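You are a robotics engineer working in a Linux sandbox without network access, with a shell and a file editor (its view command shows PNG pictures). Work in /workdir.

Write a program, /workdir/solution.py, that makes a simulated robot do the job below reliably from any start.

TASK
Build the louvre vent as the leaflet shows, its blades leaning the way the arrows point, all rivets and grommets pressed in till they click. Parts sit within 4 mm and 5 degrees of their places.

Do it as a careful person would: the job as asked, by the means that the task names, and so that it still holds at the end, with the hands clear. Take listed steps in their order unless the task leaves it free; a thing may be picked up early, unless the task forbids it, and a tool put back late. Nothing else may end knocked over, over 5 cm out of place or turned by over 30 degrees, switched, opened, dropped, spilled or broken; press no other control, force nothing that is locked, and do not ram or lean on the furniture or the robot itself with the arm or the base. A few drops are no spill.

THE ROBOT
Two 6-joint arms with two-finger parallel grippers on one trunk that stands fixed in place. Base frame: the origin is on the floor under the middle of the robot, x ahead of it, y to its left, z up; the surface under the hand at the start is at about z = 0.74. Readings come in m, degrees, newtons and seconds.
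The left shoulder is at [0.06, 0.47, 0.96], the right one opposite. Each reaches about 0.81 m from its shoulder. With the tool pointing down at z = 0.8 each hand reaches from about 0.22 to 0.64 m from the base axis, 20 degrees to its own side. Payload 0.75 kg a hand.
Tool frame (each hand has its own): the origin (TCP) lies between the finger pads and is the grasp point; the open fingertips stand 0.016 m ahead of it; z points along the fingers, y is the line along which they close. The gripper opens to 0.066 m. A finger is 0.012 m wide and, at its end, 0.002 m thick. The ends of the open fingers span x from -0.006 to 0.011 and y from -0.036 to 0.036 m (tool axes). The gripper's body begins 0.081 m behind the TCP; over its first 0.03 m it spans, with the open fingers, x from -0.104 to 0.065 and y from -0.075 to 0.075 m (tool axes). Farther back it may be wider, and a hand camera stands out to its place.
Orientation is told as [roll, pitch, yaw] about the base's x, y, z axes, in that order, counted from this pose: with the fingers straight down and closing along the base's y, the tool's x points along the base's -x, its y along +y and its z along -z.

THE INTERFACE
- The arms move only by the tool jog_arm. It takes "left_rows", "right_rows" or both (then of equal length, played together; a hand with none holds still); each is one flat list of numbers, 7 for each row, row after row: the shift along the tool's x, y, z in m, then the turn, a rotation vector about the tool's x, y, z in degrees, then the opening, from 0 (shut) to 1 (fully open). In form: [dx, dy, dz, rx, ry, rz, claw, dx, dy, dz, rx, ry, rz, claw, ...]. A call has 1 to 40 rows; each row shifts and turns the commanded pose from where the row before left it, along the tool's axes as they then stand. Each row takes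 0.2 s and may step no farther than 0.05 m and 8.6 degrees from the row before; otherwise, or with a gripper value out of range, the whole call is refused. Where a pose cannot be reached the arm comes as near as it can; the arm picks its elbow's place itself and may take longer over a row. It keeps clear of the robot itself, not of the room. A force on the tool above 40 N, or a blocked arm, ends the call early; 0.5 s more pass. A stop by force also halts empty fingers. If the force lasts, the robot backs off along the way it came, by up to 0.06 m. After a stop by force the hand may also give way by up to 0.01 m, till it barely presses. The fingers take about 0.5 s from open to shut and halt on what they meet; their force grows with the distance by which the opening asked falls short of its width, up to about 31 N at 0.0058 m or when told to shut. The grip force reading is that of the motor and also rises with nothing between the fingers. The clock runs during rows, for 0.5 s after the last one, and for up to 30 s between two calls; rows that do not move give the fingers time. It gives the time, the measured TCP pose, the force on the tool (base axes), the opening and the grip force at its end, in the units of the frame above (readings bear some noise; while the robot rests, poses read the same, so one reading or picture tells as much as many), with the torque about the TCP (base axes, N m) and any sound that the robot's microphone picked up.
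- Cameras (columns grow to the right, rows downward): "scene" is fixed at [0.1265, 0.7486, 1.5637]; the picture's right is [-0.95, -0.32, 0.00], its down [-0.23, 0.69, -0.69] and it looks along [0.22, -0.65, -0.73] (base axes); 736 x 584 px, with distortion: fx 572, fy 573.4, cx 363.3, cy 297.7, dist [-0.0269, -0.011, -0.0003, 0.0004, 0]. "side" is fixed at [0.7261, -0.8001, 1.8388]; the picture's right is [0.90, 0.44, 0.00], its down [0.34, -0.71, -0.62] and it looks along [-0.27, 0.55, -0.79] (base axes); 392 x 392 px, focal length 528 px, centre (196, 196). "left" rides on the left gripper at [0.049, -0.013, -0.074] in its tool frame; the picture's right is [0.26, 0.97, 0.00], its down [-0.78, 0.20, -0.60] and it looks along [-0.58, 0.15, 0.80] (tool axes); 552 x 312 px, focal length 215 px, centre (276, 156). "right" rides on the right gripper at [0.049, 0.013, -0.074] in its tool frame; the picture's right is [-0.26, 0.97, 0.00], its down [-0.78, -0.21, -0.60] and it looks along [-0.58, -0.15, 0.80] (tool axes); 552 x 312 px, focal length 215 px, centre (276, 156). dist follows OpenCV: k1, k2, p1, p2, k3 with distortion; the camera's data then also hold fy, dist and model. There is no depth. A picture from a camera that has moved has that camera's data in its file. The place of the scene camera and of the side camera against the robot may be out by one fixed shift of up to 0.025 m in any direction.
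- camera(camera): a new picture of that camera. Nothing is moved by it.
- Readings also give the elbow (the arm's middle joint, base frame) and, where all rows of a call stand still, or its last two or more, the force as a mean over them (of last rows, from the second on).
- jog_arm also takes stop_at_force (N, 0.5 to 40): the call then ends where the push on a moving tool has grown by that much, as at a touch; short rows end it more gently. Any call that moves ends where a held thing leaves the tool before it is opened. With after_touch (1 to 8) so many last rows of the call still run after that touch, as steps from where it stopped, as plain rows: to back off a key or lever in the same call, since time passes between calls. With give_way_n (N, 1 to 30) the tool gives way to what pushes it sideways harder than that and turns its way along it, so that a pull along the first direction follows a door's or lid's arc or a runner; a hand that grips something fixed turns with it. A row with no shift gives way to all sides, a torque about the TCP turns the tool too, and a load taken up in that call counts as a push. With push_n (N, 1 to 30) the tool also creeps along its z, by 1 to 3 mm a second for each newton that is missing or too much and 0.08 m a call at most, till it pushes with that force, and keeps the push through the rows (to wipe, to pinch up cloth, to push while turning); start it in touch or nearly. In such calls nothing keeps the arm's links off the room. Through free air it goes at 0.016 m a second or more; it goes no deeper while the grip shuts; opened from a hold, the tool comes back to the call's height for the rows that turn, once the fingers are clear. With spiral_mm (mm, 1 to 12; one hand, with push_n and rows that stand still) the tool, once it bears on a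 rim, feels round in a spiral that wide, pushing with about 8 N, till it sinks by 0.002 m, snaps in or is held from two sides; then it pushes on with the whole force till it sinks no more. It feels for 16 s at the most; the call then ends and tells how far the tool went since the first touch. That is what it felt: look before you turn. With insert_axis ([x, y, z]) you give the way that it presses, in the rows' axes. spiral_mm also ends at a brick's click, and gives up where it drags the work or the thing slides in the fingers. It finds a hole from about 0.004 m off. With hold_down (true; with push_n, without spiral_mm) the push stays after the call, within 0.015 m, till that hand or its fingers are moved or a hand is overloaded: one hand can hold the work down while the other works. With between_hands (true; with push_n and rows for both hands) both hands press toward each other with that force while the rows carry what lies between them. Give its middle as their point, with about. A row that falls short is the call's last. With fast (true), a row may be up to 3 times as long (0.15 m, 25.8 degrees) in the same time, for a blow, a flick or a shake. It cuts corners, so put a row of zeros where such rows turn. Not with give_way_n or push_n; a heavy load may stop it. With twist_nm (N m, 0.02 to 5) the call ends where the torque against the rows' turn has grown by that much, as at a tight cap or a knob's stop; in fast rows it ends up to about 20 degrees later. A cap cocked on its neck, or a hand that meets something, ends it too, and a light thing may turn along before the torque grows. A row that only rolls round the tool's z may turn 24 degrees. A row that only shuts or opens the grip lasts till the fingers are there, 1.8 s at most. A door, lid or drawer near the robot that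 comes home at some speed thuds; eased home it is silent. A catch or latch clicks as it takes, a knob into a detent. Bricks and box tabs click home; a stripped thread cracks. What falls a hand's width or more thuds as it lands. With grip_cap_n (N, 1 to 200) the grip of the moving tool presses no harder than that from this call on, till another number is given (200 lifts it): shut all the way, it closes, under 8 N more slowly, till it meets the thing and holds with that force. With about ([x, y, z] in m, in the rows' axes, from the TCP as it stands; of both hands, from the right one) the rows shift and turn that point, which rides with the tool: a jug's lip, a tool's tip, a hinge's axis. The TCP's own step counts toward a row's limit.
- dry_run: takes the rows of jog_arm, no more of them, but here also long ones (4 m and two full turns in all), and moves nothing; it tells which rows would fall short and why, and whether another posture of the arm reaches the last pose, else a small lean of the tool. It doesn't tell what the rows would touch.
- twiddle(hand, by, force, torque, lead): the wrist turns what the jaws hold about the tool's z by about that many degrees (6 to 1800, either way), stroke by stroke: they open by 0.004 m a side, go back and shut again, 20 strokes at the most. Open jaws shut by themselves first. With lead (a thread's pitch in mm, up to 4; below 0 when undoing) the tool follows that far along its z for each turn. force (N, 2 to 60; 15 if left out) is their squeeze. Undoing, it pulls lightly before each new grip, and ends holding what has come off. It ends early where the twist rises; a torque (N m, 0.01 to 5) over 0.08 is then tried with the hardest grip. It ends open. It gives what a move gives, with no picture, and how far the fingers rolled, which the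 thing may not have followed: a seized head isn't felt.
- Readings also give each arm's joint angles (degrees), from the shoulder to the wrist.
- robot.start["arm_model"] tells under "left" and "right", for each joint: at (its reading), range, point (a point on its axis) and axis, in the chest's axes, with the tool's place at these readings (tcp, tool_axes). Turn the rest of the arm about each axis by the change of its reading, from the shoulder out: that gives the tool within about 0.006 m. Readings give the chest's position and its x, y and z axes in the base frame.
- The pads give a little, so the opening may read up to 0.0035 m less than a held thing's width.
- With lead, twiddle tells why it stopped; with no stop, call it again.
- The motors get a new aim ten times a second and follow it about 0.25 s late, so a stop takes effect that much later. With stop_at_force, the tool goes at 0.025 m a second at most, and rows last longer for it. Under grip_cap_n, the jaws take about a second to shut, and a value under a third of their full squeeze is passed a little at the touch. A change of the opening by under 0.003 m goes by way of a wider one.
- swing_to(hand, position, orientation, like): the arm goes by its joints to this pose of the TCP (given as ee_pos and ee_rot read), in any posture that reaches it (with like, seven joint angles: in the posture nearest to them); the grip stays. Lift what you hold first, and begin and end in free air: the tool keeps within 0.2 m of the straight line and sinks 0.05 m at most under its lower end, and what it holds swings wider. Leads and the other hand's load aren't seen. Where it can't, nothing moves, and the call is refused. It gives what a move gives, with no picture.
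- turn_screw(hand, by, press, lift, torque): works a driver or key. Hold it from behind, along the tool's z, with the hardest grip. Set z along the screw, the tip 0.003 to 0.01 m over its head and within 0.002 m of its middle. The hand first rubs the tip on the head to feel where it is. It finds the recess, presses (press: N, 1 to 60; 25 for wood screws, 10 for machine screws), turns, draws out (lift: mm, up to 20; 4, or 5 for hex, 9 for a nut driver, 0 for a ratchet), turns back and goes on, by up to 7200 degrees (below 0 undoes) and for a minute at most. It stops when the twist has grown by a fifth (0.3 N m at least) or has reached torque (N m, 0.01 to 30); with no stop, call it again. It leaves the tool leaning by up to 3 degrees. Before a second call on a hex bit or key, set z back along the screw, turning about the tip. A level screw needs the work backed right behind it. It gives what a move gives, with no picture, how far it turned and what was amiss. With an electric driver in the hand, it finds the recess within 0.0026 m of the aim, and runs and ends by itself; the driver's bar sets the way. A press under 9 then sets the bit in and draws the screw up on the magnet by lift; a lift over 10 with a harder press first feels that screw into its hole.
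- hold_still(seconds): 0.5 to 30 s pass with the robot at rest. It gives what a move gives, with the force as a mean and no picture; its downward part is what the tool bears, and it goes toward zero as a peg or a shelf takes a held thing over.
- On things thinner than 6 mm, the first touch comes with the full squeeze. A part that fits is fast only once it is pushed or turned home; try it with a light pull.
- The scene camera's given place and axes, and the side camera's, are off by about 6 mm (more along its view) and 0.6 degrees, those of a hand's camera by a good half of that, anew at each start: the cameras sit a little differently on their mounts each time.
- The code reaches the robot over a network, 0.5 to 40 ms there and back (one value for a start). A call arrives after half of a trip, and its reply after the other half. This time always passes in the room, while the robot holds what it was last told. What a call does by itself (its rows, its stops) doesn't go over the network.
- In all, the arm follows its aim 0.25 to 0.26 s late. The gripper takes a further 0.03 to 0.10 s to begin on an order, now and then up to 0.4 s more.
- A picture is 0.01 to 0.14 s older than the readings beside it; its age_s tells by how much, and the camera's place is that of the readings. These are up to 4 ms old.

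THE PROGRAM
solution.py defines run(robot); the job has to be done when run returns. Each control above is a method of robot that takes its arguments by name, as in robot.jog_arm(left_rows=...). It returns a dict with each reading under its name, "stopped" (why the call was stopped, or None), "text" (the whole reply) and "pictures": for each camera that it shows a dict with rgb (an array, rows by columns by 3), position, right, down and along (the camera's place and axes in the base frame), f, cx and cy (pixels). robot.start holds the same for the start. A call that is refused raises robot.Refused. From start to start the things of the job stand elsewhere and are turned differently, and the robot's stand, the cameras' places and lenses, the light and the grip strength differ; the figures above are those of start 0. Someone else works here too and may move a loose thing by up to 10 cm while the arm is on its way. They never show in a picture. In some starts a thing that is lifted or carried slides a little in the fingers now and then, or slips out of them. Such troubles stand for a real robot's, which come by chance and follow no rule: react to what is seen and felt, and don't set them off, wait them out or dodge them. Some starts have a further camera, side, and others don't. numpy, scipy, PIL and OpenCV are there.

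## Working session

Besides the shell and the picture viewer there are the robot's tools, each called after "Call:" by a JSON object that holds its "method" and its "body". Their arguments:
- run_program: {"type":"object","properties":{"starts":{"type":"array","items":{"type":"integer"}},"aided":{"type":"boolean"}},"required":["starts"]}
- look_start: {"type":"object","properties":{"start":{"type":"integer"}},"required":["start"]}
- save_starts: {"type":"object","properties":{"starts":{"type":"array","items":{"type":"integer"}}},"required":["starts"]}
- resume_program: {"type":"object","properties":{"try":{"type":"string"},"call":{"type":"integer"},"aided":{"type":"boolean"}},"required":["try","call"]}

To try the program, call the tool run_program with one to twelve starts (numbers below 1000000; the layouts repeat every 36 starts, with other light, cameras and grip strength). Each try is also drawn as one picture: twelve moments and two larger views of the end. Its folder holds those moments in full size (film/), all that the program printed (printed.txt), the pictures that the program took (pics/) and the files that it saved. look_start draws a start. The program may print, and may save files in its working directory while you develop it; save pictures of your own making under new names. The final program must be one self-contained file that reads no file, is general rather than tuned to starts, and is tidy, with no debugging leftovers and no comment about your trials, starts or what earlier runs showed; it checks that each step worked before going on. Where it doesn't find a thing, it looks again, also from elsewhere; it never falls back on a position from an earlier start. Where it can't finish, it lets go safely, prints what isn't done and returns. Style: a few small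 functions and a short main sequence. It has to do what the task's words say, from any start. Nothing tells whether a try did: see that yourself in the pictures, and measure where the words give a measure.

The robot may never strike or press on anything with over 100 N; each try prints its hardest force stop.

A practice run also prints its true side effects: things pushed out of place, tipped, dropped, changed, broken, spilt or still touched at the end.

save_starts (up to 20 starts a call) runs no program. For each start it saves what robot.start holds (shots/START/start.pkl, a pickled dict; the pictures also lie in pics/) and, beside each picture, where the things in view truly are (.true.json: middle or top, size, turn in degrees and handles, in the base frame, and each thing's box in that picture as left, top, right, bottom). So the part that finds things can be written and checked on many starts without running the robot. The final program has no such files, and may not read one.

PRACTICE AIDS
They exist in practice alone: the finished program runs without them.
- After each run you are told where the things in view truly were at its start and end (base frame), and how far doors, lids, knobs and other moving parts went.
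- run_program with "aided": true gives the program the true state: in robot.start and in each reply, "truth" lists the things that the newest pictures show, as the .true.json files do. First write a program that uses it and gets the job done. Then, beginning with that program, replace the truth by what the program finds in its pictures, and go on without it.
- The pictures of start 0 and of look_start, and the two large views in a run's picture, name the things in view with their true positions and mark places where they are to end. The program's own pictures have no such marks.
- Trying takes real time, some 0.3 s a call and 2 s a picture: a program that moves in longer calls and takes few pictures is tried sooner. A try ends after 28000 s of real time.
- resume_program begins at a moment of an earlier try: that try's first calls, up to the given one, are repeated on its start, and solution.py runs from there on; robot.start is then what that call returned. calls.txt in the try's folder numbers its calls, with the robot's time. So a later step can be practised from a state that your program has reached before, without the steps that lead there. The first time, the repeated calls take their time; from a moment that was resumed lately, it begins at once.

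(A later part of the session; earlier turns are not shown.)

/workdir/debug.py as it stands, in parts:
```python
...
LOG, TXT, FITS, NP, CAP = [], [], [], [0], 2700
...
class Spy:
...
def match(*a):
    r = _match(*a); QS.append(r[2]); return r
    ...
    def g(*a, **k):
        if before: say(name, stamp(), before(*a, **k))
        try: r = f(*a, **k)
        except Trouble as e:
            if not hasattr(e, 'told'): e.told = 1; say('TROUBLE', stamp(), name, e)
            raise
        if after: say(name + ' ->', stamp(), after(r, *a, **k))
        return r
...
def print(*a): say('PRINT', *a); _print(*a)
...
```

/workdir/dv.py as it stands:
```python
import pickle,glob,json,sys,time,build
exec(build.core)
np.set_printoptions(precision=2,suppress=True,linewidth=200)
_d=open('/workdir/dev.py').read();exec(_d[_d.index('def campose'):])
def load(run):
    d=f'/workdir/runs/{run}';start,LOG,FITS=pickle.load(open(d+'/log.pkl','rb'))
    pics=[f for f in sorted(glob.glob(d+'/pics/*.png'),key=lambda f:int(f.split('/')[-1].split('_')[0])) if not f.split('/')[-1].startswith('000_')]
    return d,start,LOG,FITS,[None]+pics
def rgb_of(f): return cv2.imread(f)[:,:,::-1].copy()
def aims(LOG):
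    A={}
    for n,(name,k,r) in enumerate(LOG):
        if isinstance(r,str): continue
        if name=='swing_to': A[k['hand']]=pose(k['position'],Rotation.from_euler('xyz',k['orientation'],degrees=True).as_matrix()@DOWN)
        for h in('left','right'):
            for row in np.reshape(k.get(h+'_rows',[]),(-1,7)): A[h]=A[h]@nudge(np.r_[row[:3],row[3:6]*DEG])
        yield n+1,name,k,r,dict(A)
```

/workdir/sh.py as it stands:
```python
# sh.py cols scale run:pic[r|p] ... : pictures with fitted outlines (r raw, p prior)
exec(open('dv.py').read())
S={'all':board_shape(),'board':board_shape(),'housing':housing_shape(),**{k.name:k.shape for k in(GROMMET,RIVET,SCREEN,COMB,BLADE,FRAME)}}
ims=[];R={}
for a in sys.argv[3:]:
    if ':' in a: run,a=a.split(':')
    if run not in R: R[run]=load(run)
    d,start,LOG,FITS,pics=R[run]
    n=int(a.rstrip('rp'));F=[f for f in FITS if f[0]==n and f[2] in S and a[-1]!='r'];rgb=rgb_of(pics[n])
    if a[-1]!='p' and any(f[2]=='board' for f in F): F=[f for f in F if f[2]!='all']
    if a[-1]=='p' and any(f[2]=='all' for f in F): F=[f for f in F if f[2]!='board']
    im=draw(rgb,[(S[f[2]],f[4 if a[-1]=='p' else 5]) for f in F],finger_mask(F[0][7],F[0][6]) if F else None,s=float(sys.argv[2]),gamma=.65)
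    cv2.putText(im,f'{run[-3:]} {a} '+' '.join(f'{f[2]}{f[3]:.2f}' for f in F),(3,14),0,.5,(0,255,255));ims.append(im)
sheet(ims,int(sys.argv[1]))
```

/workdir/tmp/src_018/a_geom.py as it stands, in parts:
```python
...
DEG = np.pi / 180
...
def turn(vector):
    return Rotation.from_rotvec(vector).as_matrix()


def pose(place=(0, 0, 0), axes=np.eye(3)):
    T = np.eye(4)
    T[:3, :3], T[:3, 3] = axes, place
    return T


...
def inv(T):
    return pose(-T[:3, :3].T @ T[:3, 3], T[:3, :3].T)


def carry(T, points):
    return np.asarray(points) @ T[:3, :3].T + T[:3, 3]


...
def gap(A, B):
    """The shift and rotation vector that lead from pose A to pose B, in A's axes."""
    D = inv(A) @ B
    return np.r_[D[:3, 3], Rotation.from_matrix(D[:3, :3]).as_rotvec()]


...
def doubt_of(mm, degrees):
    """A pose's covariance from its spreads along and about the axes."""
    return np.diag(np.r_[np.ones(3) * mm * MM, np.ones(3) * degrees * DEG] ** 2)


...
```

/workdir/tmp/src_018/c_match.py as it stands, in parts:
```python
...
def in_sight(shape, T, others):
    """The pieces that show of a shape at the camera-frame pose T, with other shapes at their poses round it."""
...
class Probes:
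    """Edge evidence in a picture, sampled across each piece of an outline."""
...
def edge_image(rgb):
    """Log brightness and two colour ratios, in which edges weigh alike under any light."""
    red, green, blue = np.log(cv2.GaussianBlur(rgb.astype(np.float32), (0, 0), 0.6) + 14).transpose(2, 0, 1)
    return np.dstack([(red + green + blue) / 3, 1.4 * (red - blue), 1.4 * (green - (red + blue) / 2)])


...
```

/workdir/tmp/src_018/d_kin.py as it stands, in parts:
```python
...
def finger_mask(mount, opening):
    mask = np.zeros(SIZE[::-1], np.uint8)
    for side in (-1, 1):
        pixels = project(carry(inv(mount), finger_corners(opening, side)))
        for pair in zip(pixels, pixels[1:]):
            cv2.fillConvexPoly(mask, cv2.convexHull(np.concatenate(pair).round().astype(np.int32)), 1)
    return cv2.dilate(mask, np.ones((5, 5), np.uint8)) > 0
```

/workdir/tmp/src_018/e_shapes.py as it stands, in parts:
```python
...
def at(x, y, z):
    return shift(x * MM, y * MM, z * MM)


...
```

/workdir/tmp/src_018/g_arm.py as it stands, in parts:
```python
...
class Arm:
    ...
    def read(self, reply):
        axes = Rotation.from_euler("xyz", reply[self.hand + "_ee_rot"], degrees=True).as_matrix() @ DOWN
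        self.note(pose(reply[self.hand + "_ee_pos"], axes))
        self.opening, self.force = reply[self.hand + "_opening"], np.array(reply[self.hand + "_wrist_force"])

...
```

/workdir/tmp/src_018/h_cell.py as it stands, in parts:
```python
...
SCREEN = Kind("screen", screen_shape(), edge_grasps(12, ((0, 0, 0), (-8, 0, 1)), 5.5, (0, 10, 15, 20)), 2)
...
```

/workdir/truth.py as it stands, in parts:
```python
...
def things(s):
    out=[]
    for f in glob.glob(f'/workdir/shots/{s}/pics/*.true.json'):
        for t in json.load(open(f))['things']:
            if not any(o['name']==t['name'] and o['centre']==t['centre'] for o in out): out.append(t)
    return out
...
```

View /workdir/tmp/a.png

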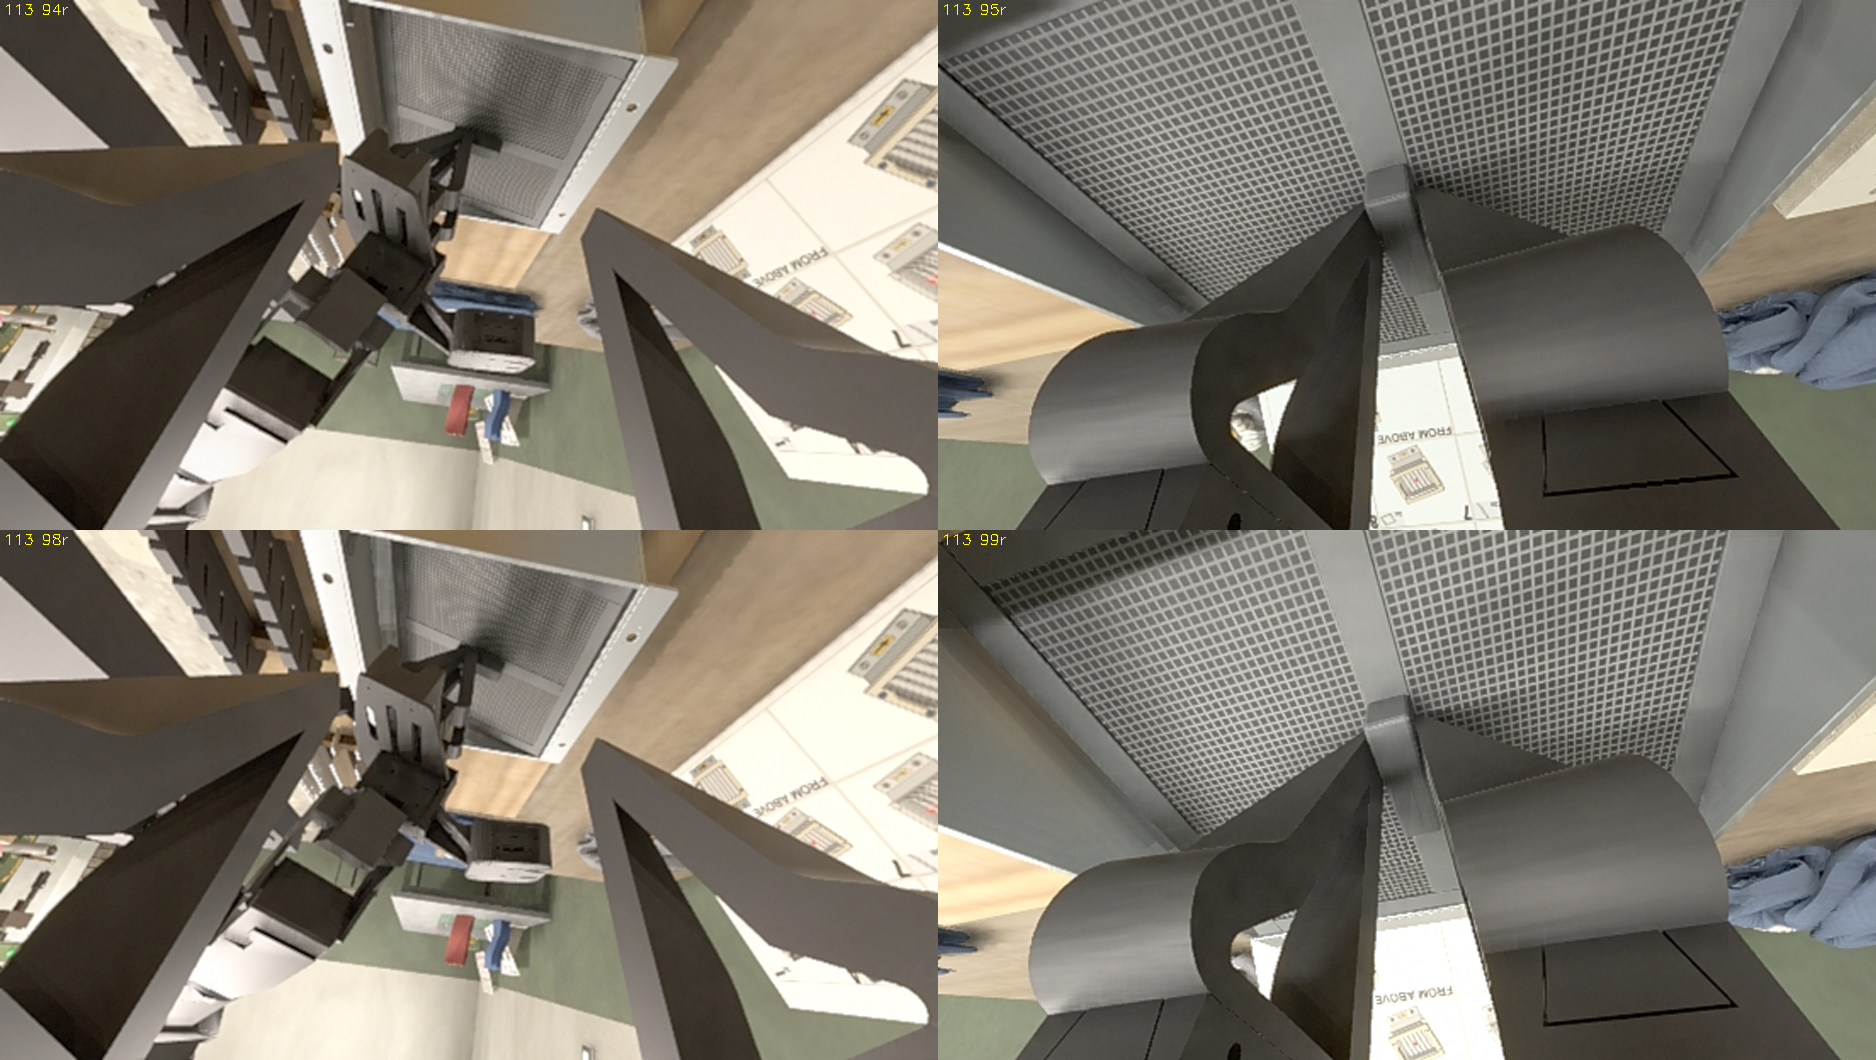

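```bash
cd /workdir; cat zm.py | head -5; export OMP_NUM_THREADS=1; grep -n -e "housing q" -e next_move runs/018_start113/log.txt | sed -n 1,40p | cut -c1-90
```

```text
# zm.py cols scale x0 y0 x1 y1 run:pic[r] ... : crops with fitted outlines
exec(open('dv.py').read())
S={'board':board_shape(),'housing':housing_shape(),**{k.name:k.shape for k in(GROMMET,RIVET,SCREEN,COMB,BLADE,FRAME)}}
ims=[];R={};s=float(sys.argv[2]);x0,y0,x1,y1=[int(int(v)*s) for v in sys.argv[3:7]]
for a in sys.argv[7:]:
6:    pic 4 l housing q0.74 [ 0.  -0.  -0.1 -0.  -0.  -0. ]
65:next_move -> [call 41 t115] rivet left cost 1.1 lean 10>10 from [-251.   373.3   -0.8] 
66:next_move -> [call 41 t115] rivet left cost 1.1 lean 10>10 from [-251.   373.3   -0.8] 
85:next_move -> [call 64 t150] rivet left cost 0.3 lean 10>10 from [-238.2  190.9   12.1] 
86:next_move -> [call 64 t150] rivet left cost 0.3 lean 10>10 from [-238.2  190.9   12.1] 
105:next_move -> [call 86 t178] rivet left cost 0.6 lean 10>10 from [-139.7  430.9   -0.8]
106:next_move -> [call 86 t178] rivet left cost 0.6 lean 10>10 from [-139.7  430.9   -0.8]
125:next_move -> [call 108 t208] rivet left cost 0.3 lean 10>10 from [-161.3  139.7   11.8
126:next_move -> [call 108 t208] rivet left cost 0.3 lean 10>10 from [-161.3  139.7   11.8
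160:next_move -> [call 177 t312] grommet right cost 5.0 lean 40>40 from [-205.   189.9   1
167:    pic 48 r housing q0.69 [0.2 0.1 0.  0.  0.  0.1]
171:    pic 49 r housing q0.73 [-0.1 -0.2 -0.  -0.   0.   0. ]
177:    pic 50 r housing q0.67 [ 0.1  0.3 -0.   0.1  0.1 -0.2]
181:next_move -> [call 199 t353] grommet left cost 9.0 lean 10>10 from [-205.   244.9   14
198:next_move -> [call 217 t387] grommet right cost 1.2 lean 20>20 from [-181.2  125.1    
205:    pic 58 r housing q0.69 [-0.1  0.  -0.   0.   0.  -0. ]
209:    pic 59 r housing q0.68 [-0.1  0.1 -0.   0.   0.   0. ]
215:    pic 60 r housing q0.69 [-0.2 -0.  -0.   0.   0.   0. ]
219:next_move -> [call 240 t428] grommet left cost 2.0 lean 10>10 from [-205.   299.9   14
226:    pic 63 l housing q0.77 [-0.1 -0.   0.1 -0.   0.  -0.1]
230:    pic 64 l housing q0.77 [-0.  0.  0. -0.  0. -0.]
236:    pic 65 l housing q0.75 [-0.2 -0.1  0.  -0.   0.   0.1]
240:next_move -> [call 262 t467] grommet left cost 1.4 lean 10>10 from [-205.   354.9   14
248:    pic 67 l housing q0.75 [-0.1 -0.  -0.   0.   0.  -0.1]
277:next_move -> [call 274 t502] grommet left cost 5.1 lean 40>50 from [-145.5  407.9   -5
284:    pic 73 l housing q0.72 [-0.1 -0.1  0.1 -0.1 -0.   0. ]
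288:    pic 74 l housing q0.74 [ 0.1  0.   0.  -0.  -0.   0. ]
297:    pic 75 l housing q0.70 [-0.2 -0.  -0.  -0.  -0.  -0. ]
301:next_move -> [call 304 t550] screen right cost 2.0 lean 15>15 from [  42.  -285.5    0
308:    pic 78 l housing q0.74 [-0. -0.  0. -0. -0.  0.]
314:    pic 80 l housing q0.69 [ 0.1  0.1  0.1 -0.  -0.   0. ]
320:    pic 82 l housing q0.73 [-0.1 -0.  -0.   0.   0.  -0. ]
322:    pic 83 r housing q0.64 [ 0.  0. -0.  0.  0.  0.]
327:    pic 84 l housing q0.74 [-0. -0. -0.  0.  0. -0.]
333:    pic 86 l housing q0.74 [-0.1 -0.  -0.   0.   0.  -0. ]
335:    pic 87 r housing q0.64 [-0.  0.  0.  0. -0.  0.]
340:    pic 88 l housing q0.74 [-0.1  0.  -0.   0.   0.  -0. ]
347:    pic 90 l housing q0.72 [-1.7 -0.8 -1.1 -0.  -0.1 -0.1]
349:    pic 91 r housing q0.72 [-0.2  0.1  0.1  0.   0.2  0. ]
354:    pic 92 l housing q0.72 [ 0.2  0.1  0.1 -0.   0.1  0. ]
```

```bash
cd /workdir; export OMP_NUM_THREADS=1; python3 zm.py 2 4 170 0 410 150 018_start113:92 92r 98 98r
```

```text
(no output)
```

View /workdir/tmp/a.png

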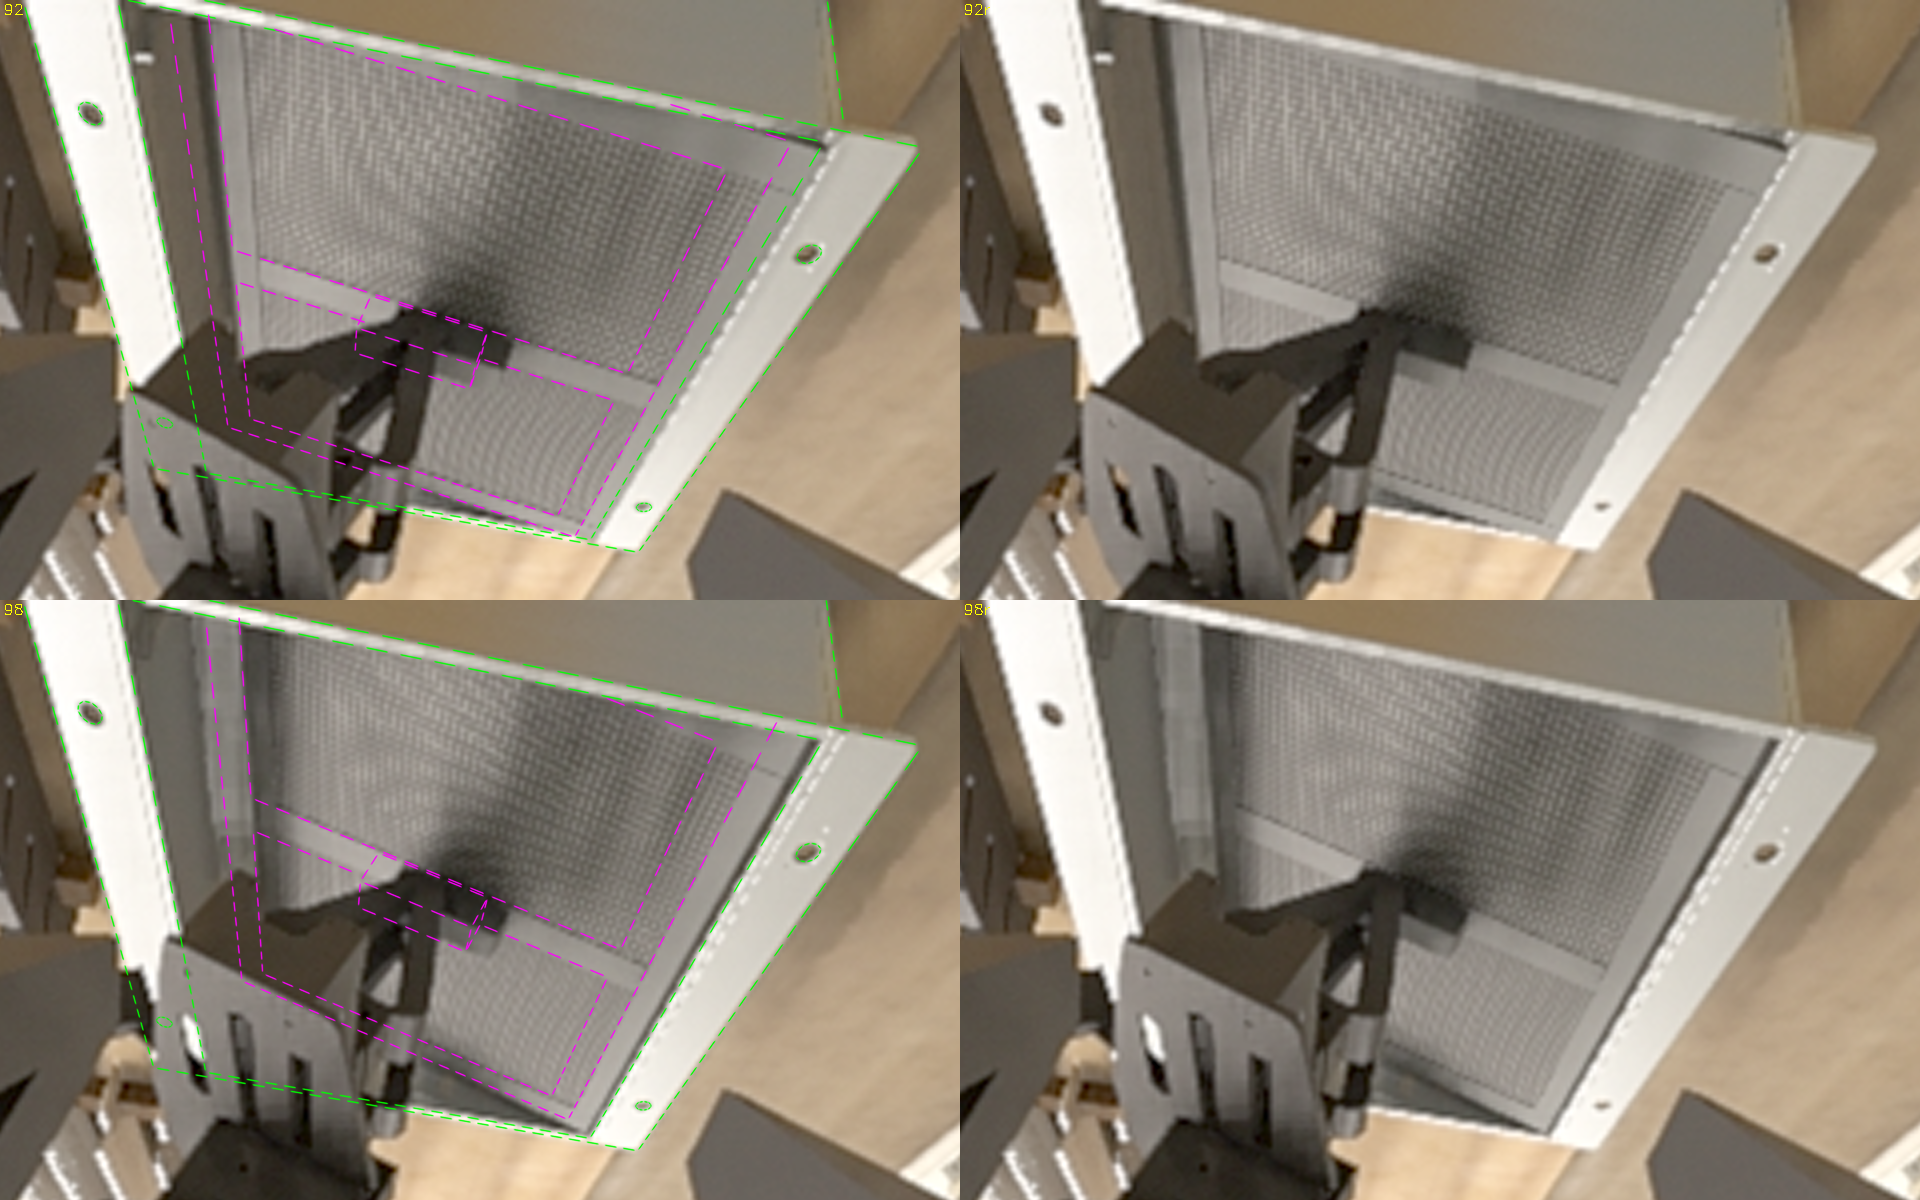

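```bash
cd /workdir; export OMP_NUM_THREADS=1; grep -A6 "next_move.*screen" runs/018_start137/log.txt | cut -c1-120 | head -20;  python3 sh.py 2 1.7 018_start113:76p 77 79 80
```

```text
next_move -> [call 301 t512] screen right cost 2.1 lean 20>20 from [  42.  -285.5   -0. ] to [ 0.  0. 10.] final True
    pic 75 r all q0.73 [-0.7  1.   4.1  0.5  0.2 -0.4]
    pic 75 r screen q0.66 [-0.6  1.5  0.4 -0.2 -0.1  0.8]
    pic 76 r all q0.74 [-0.   0.4  0.9  0.1  0.  -0. ]
    pic 76 r screen q0.65 [-0.6 -0.1  0.5  0.   0.  -0.1]
take_hold -> [call 309 t531] True screen opening 11.1 err [ 0.9  0.1  0.6 -0.1  0.2  0.1] q [ 23.4  31.6 105.9 -19.3  26
    pic 77 l all q0.67 [ 0.5  0.8  0.7 -0.1 -0.2  0.1]
--
next_move -> [call 489 t699] screen right cost 2.8 lean 15>15 from [  44.7 -283.9    1.1] to [ 0.  0. 10.] final True
    pic 163 r all q0.75 [ 0.3  0.7  1.4 -0.   0.1 -0.6]
    pic 163 r screen q0.72 [ 3.3  0.3  0.  -0.1 -0.4  0.9]
    pic 164 r all q0.74 [ 0.1  0.  -0.1 -0.  -0.1 -0.1]
    pic 164 r screen q0.71 [ 0.8 -0.3  0.2  0.1 -0.1  0.2]
take_hold -> [call 497 t711] True screen opening 10.9 err [ 0.2  0.3 -0.7 -0.   0.2 -0.1] q [ 22.2  34.2  98.8 -11.3  34
    pic 165 l all q0.72 [ 0.4 -1.4 -0.1 -0.1 -0.2 -0.7]
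```

View /workdir/tmp/a.png

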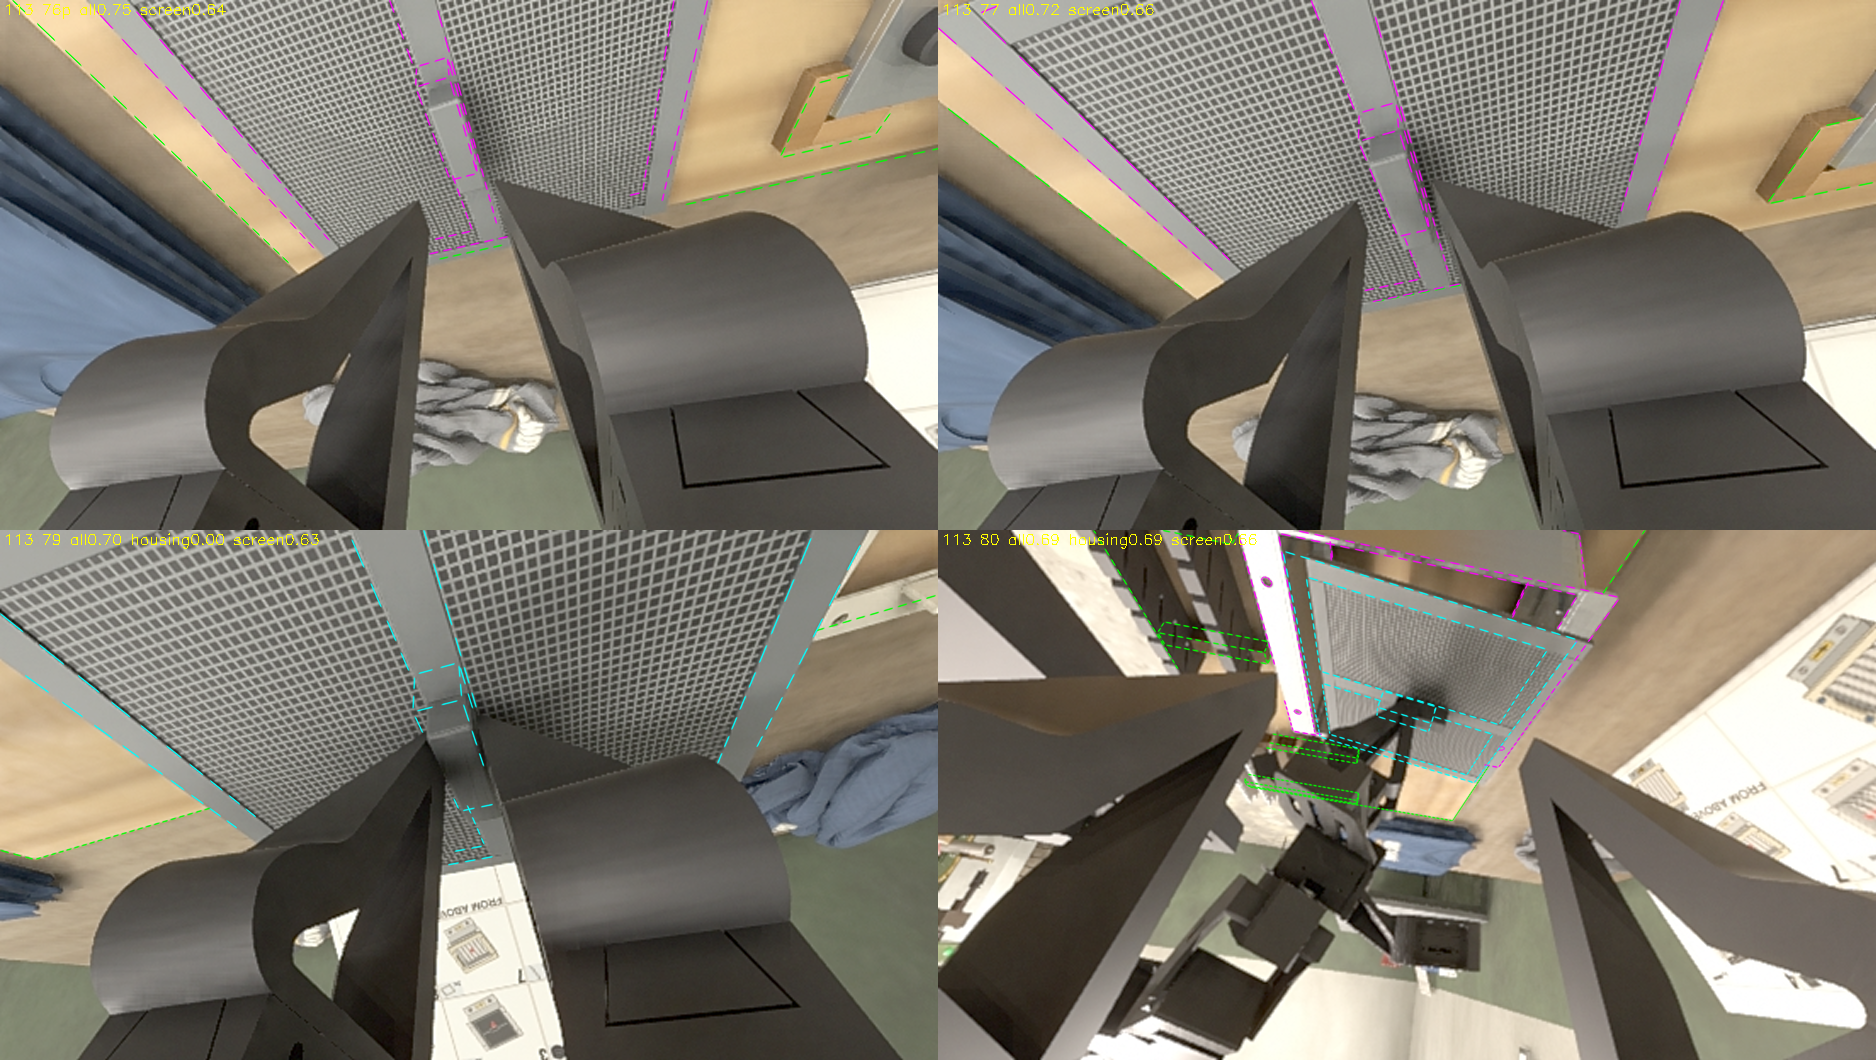

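```bash
cd /workdir; export OMP_NUM_THREADS=1; cat truth.py; python3 - <<'E'
exec(open('dv.py').read())
from truth import things
for s in range(36):
    try: T=things(s)
    except Exception as e: print(s,'none'); continue
    cb=sorted([t for t in T if 'comb' in t['name']],key=lambda t:-t['centre'][0])[0]
    B=pose([*cb["centre"][:2],.752],turn(Z*cb["yaw"]*DEG))@at(155,0,0)
    o=[f"{t['name'][:6]} {(carry(inv(B),t['centre'])*1e3)[:2].round()} {t['yaw']-cb['yaw']:.0f}" for t in T if 'screen' in t['name']]
    bl=sorted([round(carry(inv(B),t['centre'])[0]*1e3) for t in T if 'blade' in t['name']])
    print(s,(B[:2,3]*1e3).round(),o,bl)
E
grep -h "screen q" runs/01[78]_start*/log.txt | head -0; for r in runs/01[78]_start*; do echo $r $(grep -m1 "screen.* q" $r/log.txt | sed 's/  */ /g') $(grep -m1 "slide_board ->" $r/log.txt | sed 's/.*board \[//'); done
```

```text
import json,glob,pickle,numpy as np
def things(s):
    out=[]
    for f in glob.glob(f'/workdir/shots/{s}/pics/*.true.json'):
        for t in json.load(open(f))['things']:
            if not any(o['name']==t['name'] and o['centre']==t['centre'] for o in out): out.append(t)
    return out
if __name__=='__main__':
  for s in range(36):
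    T=things(s)
    d=pickle.load(open(f'shots/{s}/start.pkl','rb'))
    names=sorted(set(t['name'] for t in T))
    print('START',s,list(d['pictures']),d['left_ee_pos'],d['right_ee_pos'],d['chest position'], np.round(d['pictures']['scene']['position'],2))
    for n in names:
        L=[t for t in T if t['name']==n]
        if n=='louvre blade': L=sorted(L,key=lambda t:t['centre'][0]); L=[L[0],L[-1]]
        print('  ',n[:12],' '.join(f"{t['centre'][0]:.3f},{t['centre'][1]:.3f},{t['centre'][2]:.3f}/{t['yaw']:.0f}"+(f"t{t['tilt']}" if t['tilt'] else '') for t in L))
0 [525.  20.] ['insect [  42. -285.] -90'] [-220, -210, -189, -158, -155, -127, -96, -65]
1 [575.  70.] ['insect [  42. -285.] -90'] [-220, -210, -189, -158, -155, -127, -96, -65]
2 [525.  70.] ['insect [  42. -285.] -90'] [-220, -210, -189, -158, -155, -127, -96, -65]
3 [525.  70.] ['insect [  42. -285.] -90'] [-220, -210, -189, -158, -155, -127, -96, -65]
4 [525.  70.] ['insect [  42. -285.] -90'] [-220, -210, -189, -158, -155, -127, -96, -65]
5 [575. -30.] ['insect [  42. -285.] -90'] [-220, -210, -189, -158, -155, -127, -96, -65]
6 [625. -30.] ['insect [  42. -285.] -90'] [-220, -210, -189, -158, -155, -127, -96, -65]
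7 [525. -30.] ['insect [  42. -285.] -90'] [-220, -210, -189, -158, -155, -127, -96, -65]
8 [ 575. -130.] ['insect [  42. -285.] -90'] [-220, -210, -189, -158, -155, -127, -96, -65]
9 [525. -30.] ['insect [  42. -285.] -90'] [-220, -210, -189, -158, -155, -127, -96, -65]
10 [525. -30.] ['insect [  42. -285.] -90'] [-220, -210, -189, -158, -155, -127, -96, -65]
11 [525. -30.] ['insect [  42. -285.] -90'] [-220, -210, -189, -158, -155, -127, -96, -65]
12 [575.  20.] ['insect [  42. -285.] -90'] [-220, -210, -189, -158, -155, -127, -96, -65]
13 [525. -30.] ['insect [  42. -285.] -90'] [-220, -210, -189, -158, -155, -127, -96, -65]
14 [525. -30.] ['insect [  42. -285.] -90'] [-220, -210, -189, -158, -155, -127, -96, -65]
15 [525. -30.] ['insect [  42. -285.] -90'] [-220, -210, -189, -158, -155, -127, -96, -65]
16 [575. -30.] ['insect [  42. -285.] -90'] [-220, -210, -189, -158, -155, -127, -96, -65]
17 [575.  20.] ['insect [  42. -285.] -90'] [-220, -210, -189, -158, -155, -127, -96, -65]
18 [525. -30.] ['insect [  42. -285.] -90'] [-220, -210, -189, -158, -155, -127, -96, -65]
19 [ 575. -130.] ['insect [  42. -285.] -90'] [-220, -210, -189, -158, -155, -127, -96, -65]
20 [525. -30.] ['insect [  42. -285.] -90'] [-220, -210, -189, -158, -155, -127, -96, -65]
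21 [525. -30.] ['insect [  42. -285.] -90'] [-220, -210, -189, -158, -155, -127, -96, -65]
22 [525.  70.] ['insect [  37. -266.] -85'] [-220, -210, -189, -158, -155, -127, -96, -65]
23 [575. -80.] ['insect [  42. -285.] -90'] [-220, -210, -189, -158, -155, -127, -96, -65]
24 [525.  70.] ['insect [  42. -285.] -90'] [-220, -210, -189, -158, -155, -127, -96, -65]
25 [525. -30.] ['insect [  42. -285.] -90'] [-220, -210, -189, -158, -155, -127, -96, -65]
26 [625. -30.] ['insect [  42. -285.] -90'] [-220, -210, -189, -158, -155, -127, -96, -65]
27 [525. -30.] ['insect [  42. -285.] -90'] [-220, -210, -189, -158, -155, -127, -96, -65]
28 [525. -30.] ['insect [  42. -285.] -90'] [-220, -210, -189, -158, -155, -127, -96, -65]
29 [575. -30.] ['insect [  42. -285.] -90'] [-220, -210, -189, -158, -155, -127, -96, -65]
30 [525. -30.] ['insect [  42. -285.] -90'] [-220, -210, -189, -158, -155, -127, -96, -65]
31 [525. -30.] ['insect [  42. -285.] -90'] [-220, -210, -189, -158, -155, -127, -96, -65]
32 [575. -80.] ['insect [  42. -285.] -90'] [-220, -210, -189, -158, -155, -127, -96, -65]
33 [575.  20.] ['insect [  42. -285.] -90'] [-220, -210, -189, -158, -155, -127, -96, -65]
34 [ 525. -130.] ['insect [  42. -285.] -90'] [-220, -210, -189, -158, -155, -127, -96, -65]
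35 [525.  20.] ['insect [  42. -285.] -90'] [-220, -210, -189, -158, -155, -127, -96, -65]
runs/017_start106 466.7 -131.7 754. ] -0.4
runs/017_start18 525. -31.1 753.4] -0.8
runs/017_start20 pic 92 r screen q0.72 [ 1.8 0.8 0.5 0. -0.2 0.2] 465.4 -34.8 753.1] -1.1
runs/017_start21 pic 110 r screen q0.71 [ 3.5 0.9 0.6 0. 0.1 -0.1] 464.4 -30. 751.3] -0.1
runs/017_start27 464.9 -35.9 752.8] -1.2
runs/017_start28 pic 117 r screen q0.71 [ 2.7 0.6 0.7 0. 0.1 -0. ] 466.5 -29.6 752.7] 0.7
runs/017_start37 467.4 68.1 751.5] -0.3
runs/017_start4 pic 92 r screen q0.73 [ 2.5 0.5 0.5 -0. -0.1 0.1] 466.2 69.5 751.7] -0.1
runs/017_start41 469.4 -27.1 753.1] 1.4
runs/017_start48 pic 92 r screen q0.67 [ 0.7 1.3 0.2 -0.1 -0.1 1. ] 471. 31. 751.8] 1.1
runs/017_start53 pic 99 r screen q0.65 [ 1. 1.7 0.4 -0.2 0. 0.8] 466.6 24. 752.5] 0.7
runs/017_start7 467.4 -27.2 753.8] 0.2
runs/018_start109 pic 88 r screen q0.72 [ 3.2 0. 0.6 0. -0.1 -0.1] 463.1 60.2 752.3] -0.7
runs/018_start112 pic 84 r screen q0.74 [ 2.9 0.7 0.5 -0.1 0. 0.1] 467.4 71.1 752.1] -0.0
runs/018_start113 pic 76 r screen q0.64 [-0.3 1.3 0.4 -0.1 -0. 0.7] 468.1 -27.3 753.1] 1.0
runs/018_start119 pic 81 r screen q0.72 [ 2.5 0.8 0.4 0.1 -0.1 0.2] 466.3 -31.3 751.2] -0.1
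runs/018_start126 pic 73 r screen q0.72 [ 2.2 0.7 0.5 0.1 -0. -0. ] 461.8 -31.7 752.8] -0.6
runs/018_start128 pic 73 r screen q0.72 [2.8 1. 0.5 0.1 0. 0.1] 463.4 -32.7 753.6] -0.5
runs/018_start134 pic 83 r screen q0.63/0.71 [ 0.7 -0.2 -0.2 0.2 -0.1 0.7] 471.2 -19.9 752.6] 1.0
runs/018_start137 pic 75 r screen q0.66 [-0.6 1.5 0.4 -0.2 -0.1 0.8] 468.6 -24.3 753.9] 0.5
runs/018_start138 pic 76 r screen q0.73 [ 2.2 1.3 0.7 -0.1 0. -0. ] 462.5 -20.8 752.2] 1.5
runs/018_start139 pic 73 r screen q0.72 [2.8 0.7 0.4 0.1 0. 0.1] 469.7 -34.1 753. ] -0.9
runs/018_start142 pic 98 r screen q0.71 [ 2. 0.8 0.2 0.1 -0.2 0.3] 464.6 -133. 753.2] -1.0
runs/018_start143 pic 77 r screen q0.71 [ 3.1 0.2 0.2 0.1 -0. 0.1] 466.5 19.3 753.8] -1.2
```

```bash
cd /workdir; export OMP_NUM_THREADS=1; cat > t39.py <<'E'
# t39.py run pics: wide fits of the screen
exec(open('dv.py').read())
run=sys.argv[1]; d,start,LOG,FITS,pics=load(run)
S=SCREEN.shape
for n in map(int,sys.argv[2:]):
    f=[f for f in FITS if f[0]==n and f[2]=='screen'][0]; img=edge_image(rgb_of(pics[n])); blk=finger_mask(f[7],f[6]); T=f[4]
    o=[]
    for mm in (4,8,12):
        Tb,db,q=match(img,blk,in_sight(S,T,[]),T,doubt_of([mm,mm,1],[0.5,0.5,3])); g=gap(T,Tb); o.append(f'{q:.2f} {np.r_[g[:3]*1e3,g[5]/DEG].round(1)}')
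    print(n,*o)
    o=[]
    for dx in range(-6,16,3):
        P=T@at(dx,0,0); Tb,db,q=match(img,blk,in_sight(S,P,[]),P,doubt_of([1.5,3,1],[0.5,0.5,1.5])); g=gap(T,Tb); pr=Probes(img,blk,in_sight(S,Tb,[]),Tb,4); o.append(f'{g[0]*1e3:.0f}:{q:.2f}/{pr.weight @ pr.evidence[:, 6:11].max(1):.0f}')
    print('   ',*o)
E
python3 t39.py 018_start113 76 77 78 119 120;  python3 t39.py 018_start137 75 76 77; grep -n "pic .* screen" runs/018_start113/log.txt | grep -A1 -B1 -e "/0.7" | head -30; python3 sh.py 2 1.7 018_start113:119 78
```

```text
76 0.65 [-1.   1.3  0.4  0.7] 0.71 [8.  1.3 0.6 0.8] 0.71 [8.  1.3 0.6 0.8]
    -7:0.61/89 -1:0.64/103 -1:0.65/103 0:0.64/103 8:0.71/117 8:0.71/122 9:0.70/121 15:0.60/89
77 0.70 [8.3 0.1 0.5 0.1] 0.70 [7.6 0.  0.5 0.2] 0.70 [7.6 0.  0.5 0.2]
    -5:0.62/90 -1:0.65/102 -1:0.65/105 -0:0.65/107 8:0.70/129 8:0.71/129 10:0.68/115 10:0.67/115
78 0.68 [ 8.3 -0.8  1.1 -0.6] 0.68 [ 8.3 -0.8  1.  -0.6] 0.68 [ 8.4 -0.8  1.1 -0.6]
    -11:0.55/98 -1:0.59/118 -1:0.59/116 8:0.68/139 8:0.68/142 8:0.68/144 9:0.68/144 17:0.60/110
119 0.70 [12.3  2.5  1.1  0.5] 0.70 [12.3  2.5  1.1  0.5] 0.70 [12.3  2.4  1.1  0.5]
    -5:0.56/112 -5:0.57/114 2:0.59/135 2:0.59/132 12:0.70/184 12:0.71/184 12:0.70/185 12:0.70/185
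120 0.65 [ 0.4  0.2 -0.3  0.1] 0.71 [10.1  0.2 -0.4  0.1] 0.72 [10.2  0.2 -0.4  0.1]
    -6:0.62/98 -2:0.63/100 1:0.65/110 2:0.65/108 10:0.71/129 10:0.71/129 11:0.71/129 12:0.68/118
75 0.71 [7.5 1.6 0.5 0.7] 0.71 [7.5 1.6 0.5 0.8] 0.70 [7.9 1.6 0.5 0.7]
    -7:0.62/99 -3:0.65/113 -0:0.66/112 7:0.70/118 7:0.71/121 8:0.70/121 8:0.71/119 16:0.64/103
76 0.71 [ 7.9 -0.2  0.7 -0.2] 0.71 [ 7.9 -0.2  0.7 -0.2] 0.71 [ 7.9 -0.2  0.7 -0.2]
    -5:0.65/114 -3:0.67/120 -1:0.66/117 7:0.70/135 7:0.71/136 8:0.71/134 8:0.71/135 18:0.62/118
77 0.67 [ 8.  -0.7  0.7 -0.4] 0.67 [ 8.1 -0.8  0.7 -0.4] 0.67 [ 8.  -0.8  0.7 -0.4]
    -4:0.57/100 -3:0.57/97 0:0.59/104 8:0.67/136 8:0.67/136 8:0.67/135 8:0.67/135 18:0.60/111
305:    pic 77 r screen q0.66 [-0.2  0.   0.3 -0.   0.   0.1]
310:    pic 78 l screen q0.61/0.71 [-1.4  1.   2.   0.7 -0.3 -0.3]
311:    pic 79 r screen q0.63 [-0.4 -0.4 -0.  -0.4  0.   0. ]
--
443:    pic 117 r screen q0.63 [-0.  0. -0.  0. -0.  0.]
450:    pic 119 r screen q0.60/0.70 [ 2.   2.2  1.2  0.4 -1.1  0.6]
453:    pic 120 r screen q0.65 [ 1.2  0.3 -0.3 -0.3  0.8  0. ]
--
981:    pic 275 r screen q0.62/0.62 [-0.1 -0.  -0.6  0.1 -0.  -0.1]
987:    pic 276 l screen WIDE q0.57/0.71 [ 6.4  0.5  1.4  0.1  0.3 -0.2]
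988:    pic 277 r screen q0.61/0.68 [ 1.9 -0.2 -1.4 -0.  -0.4  0. ]
```

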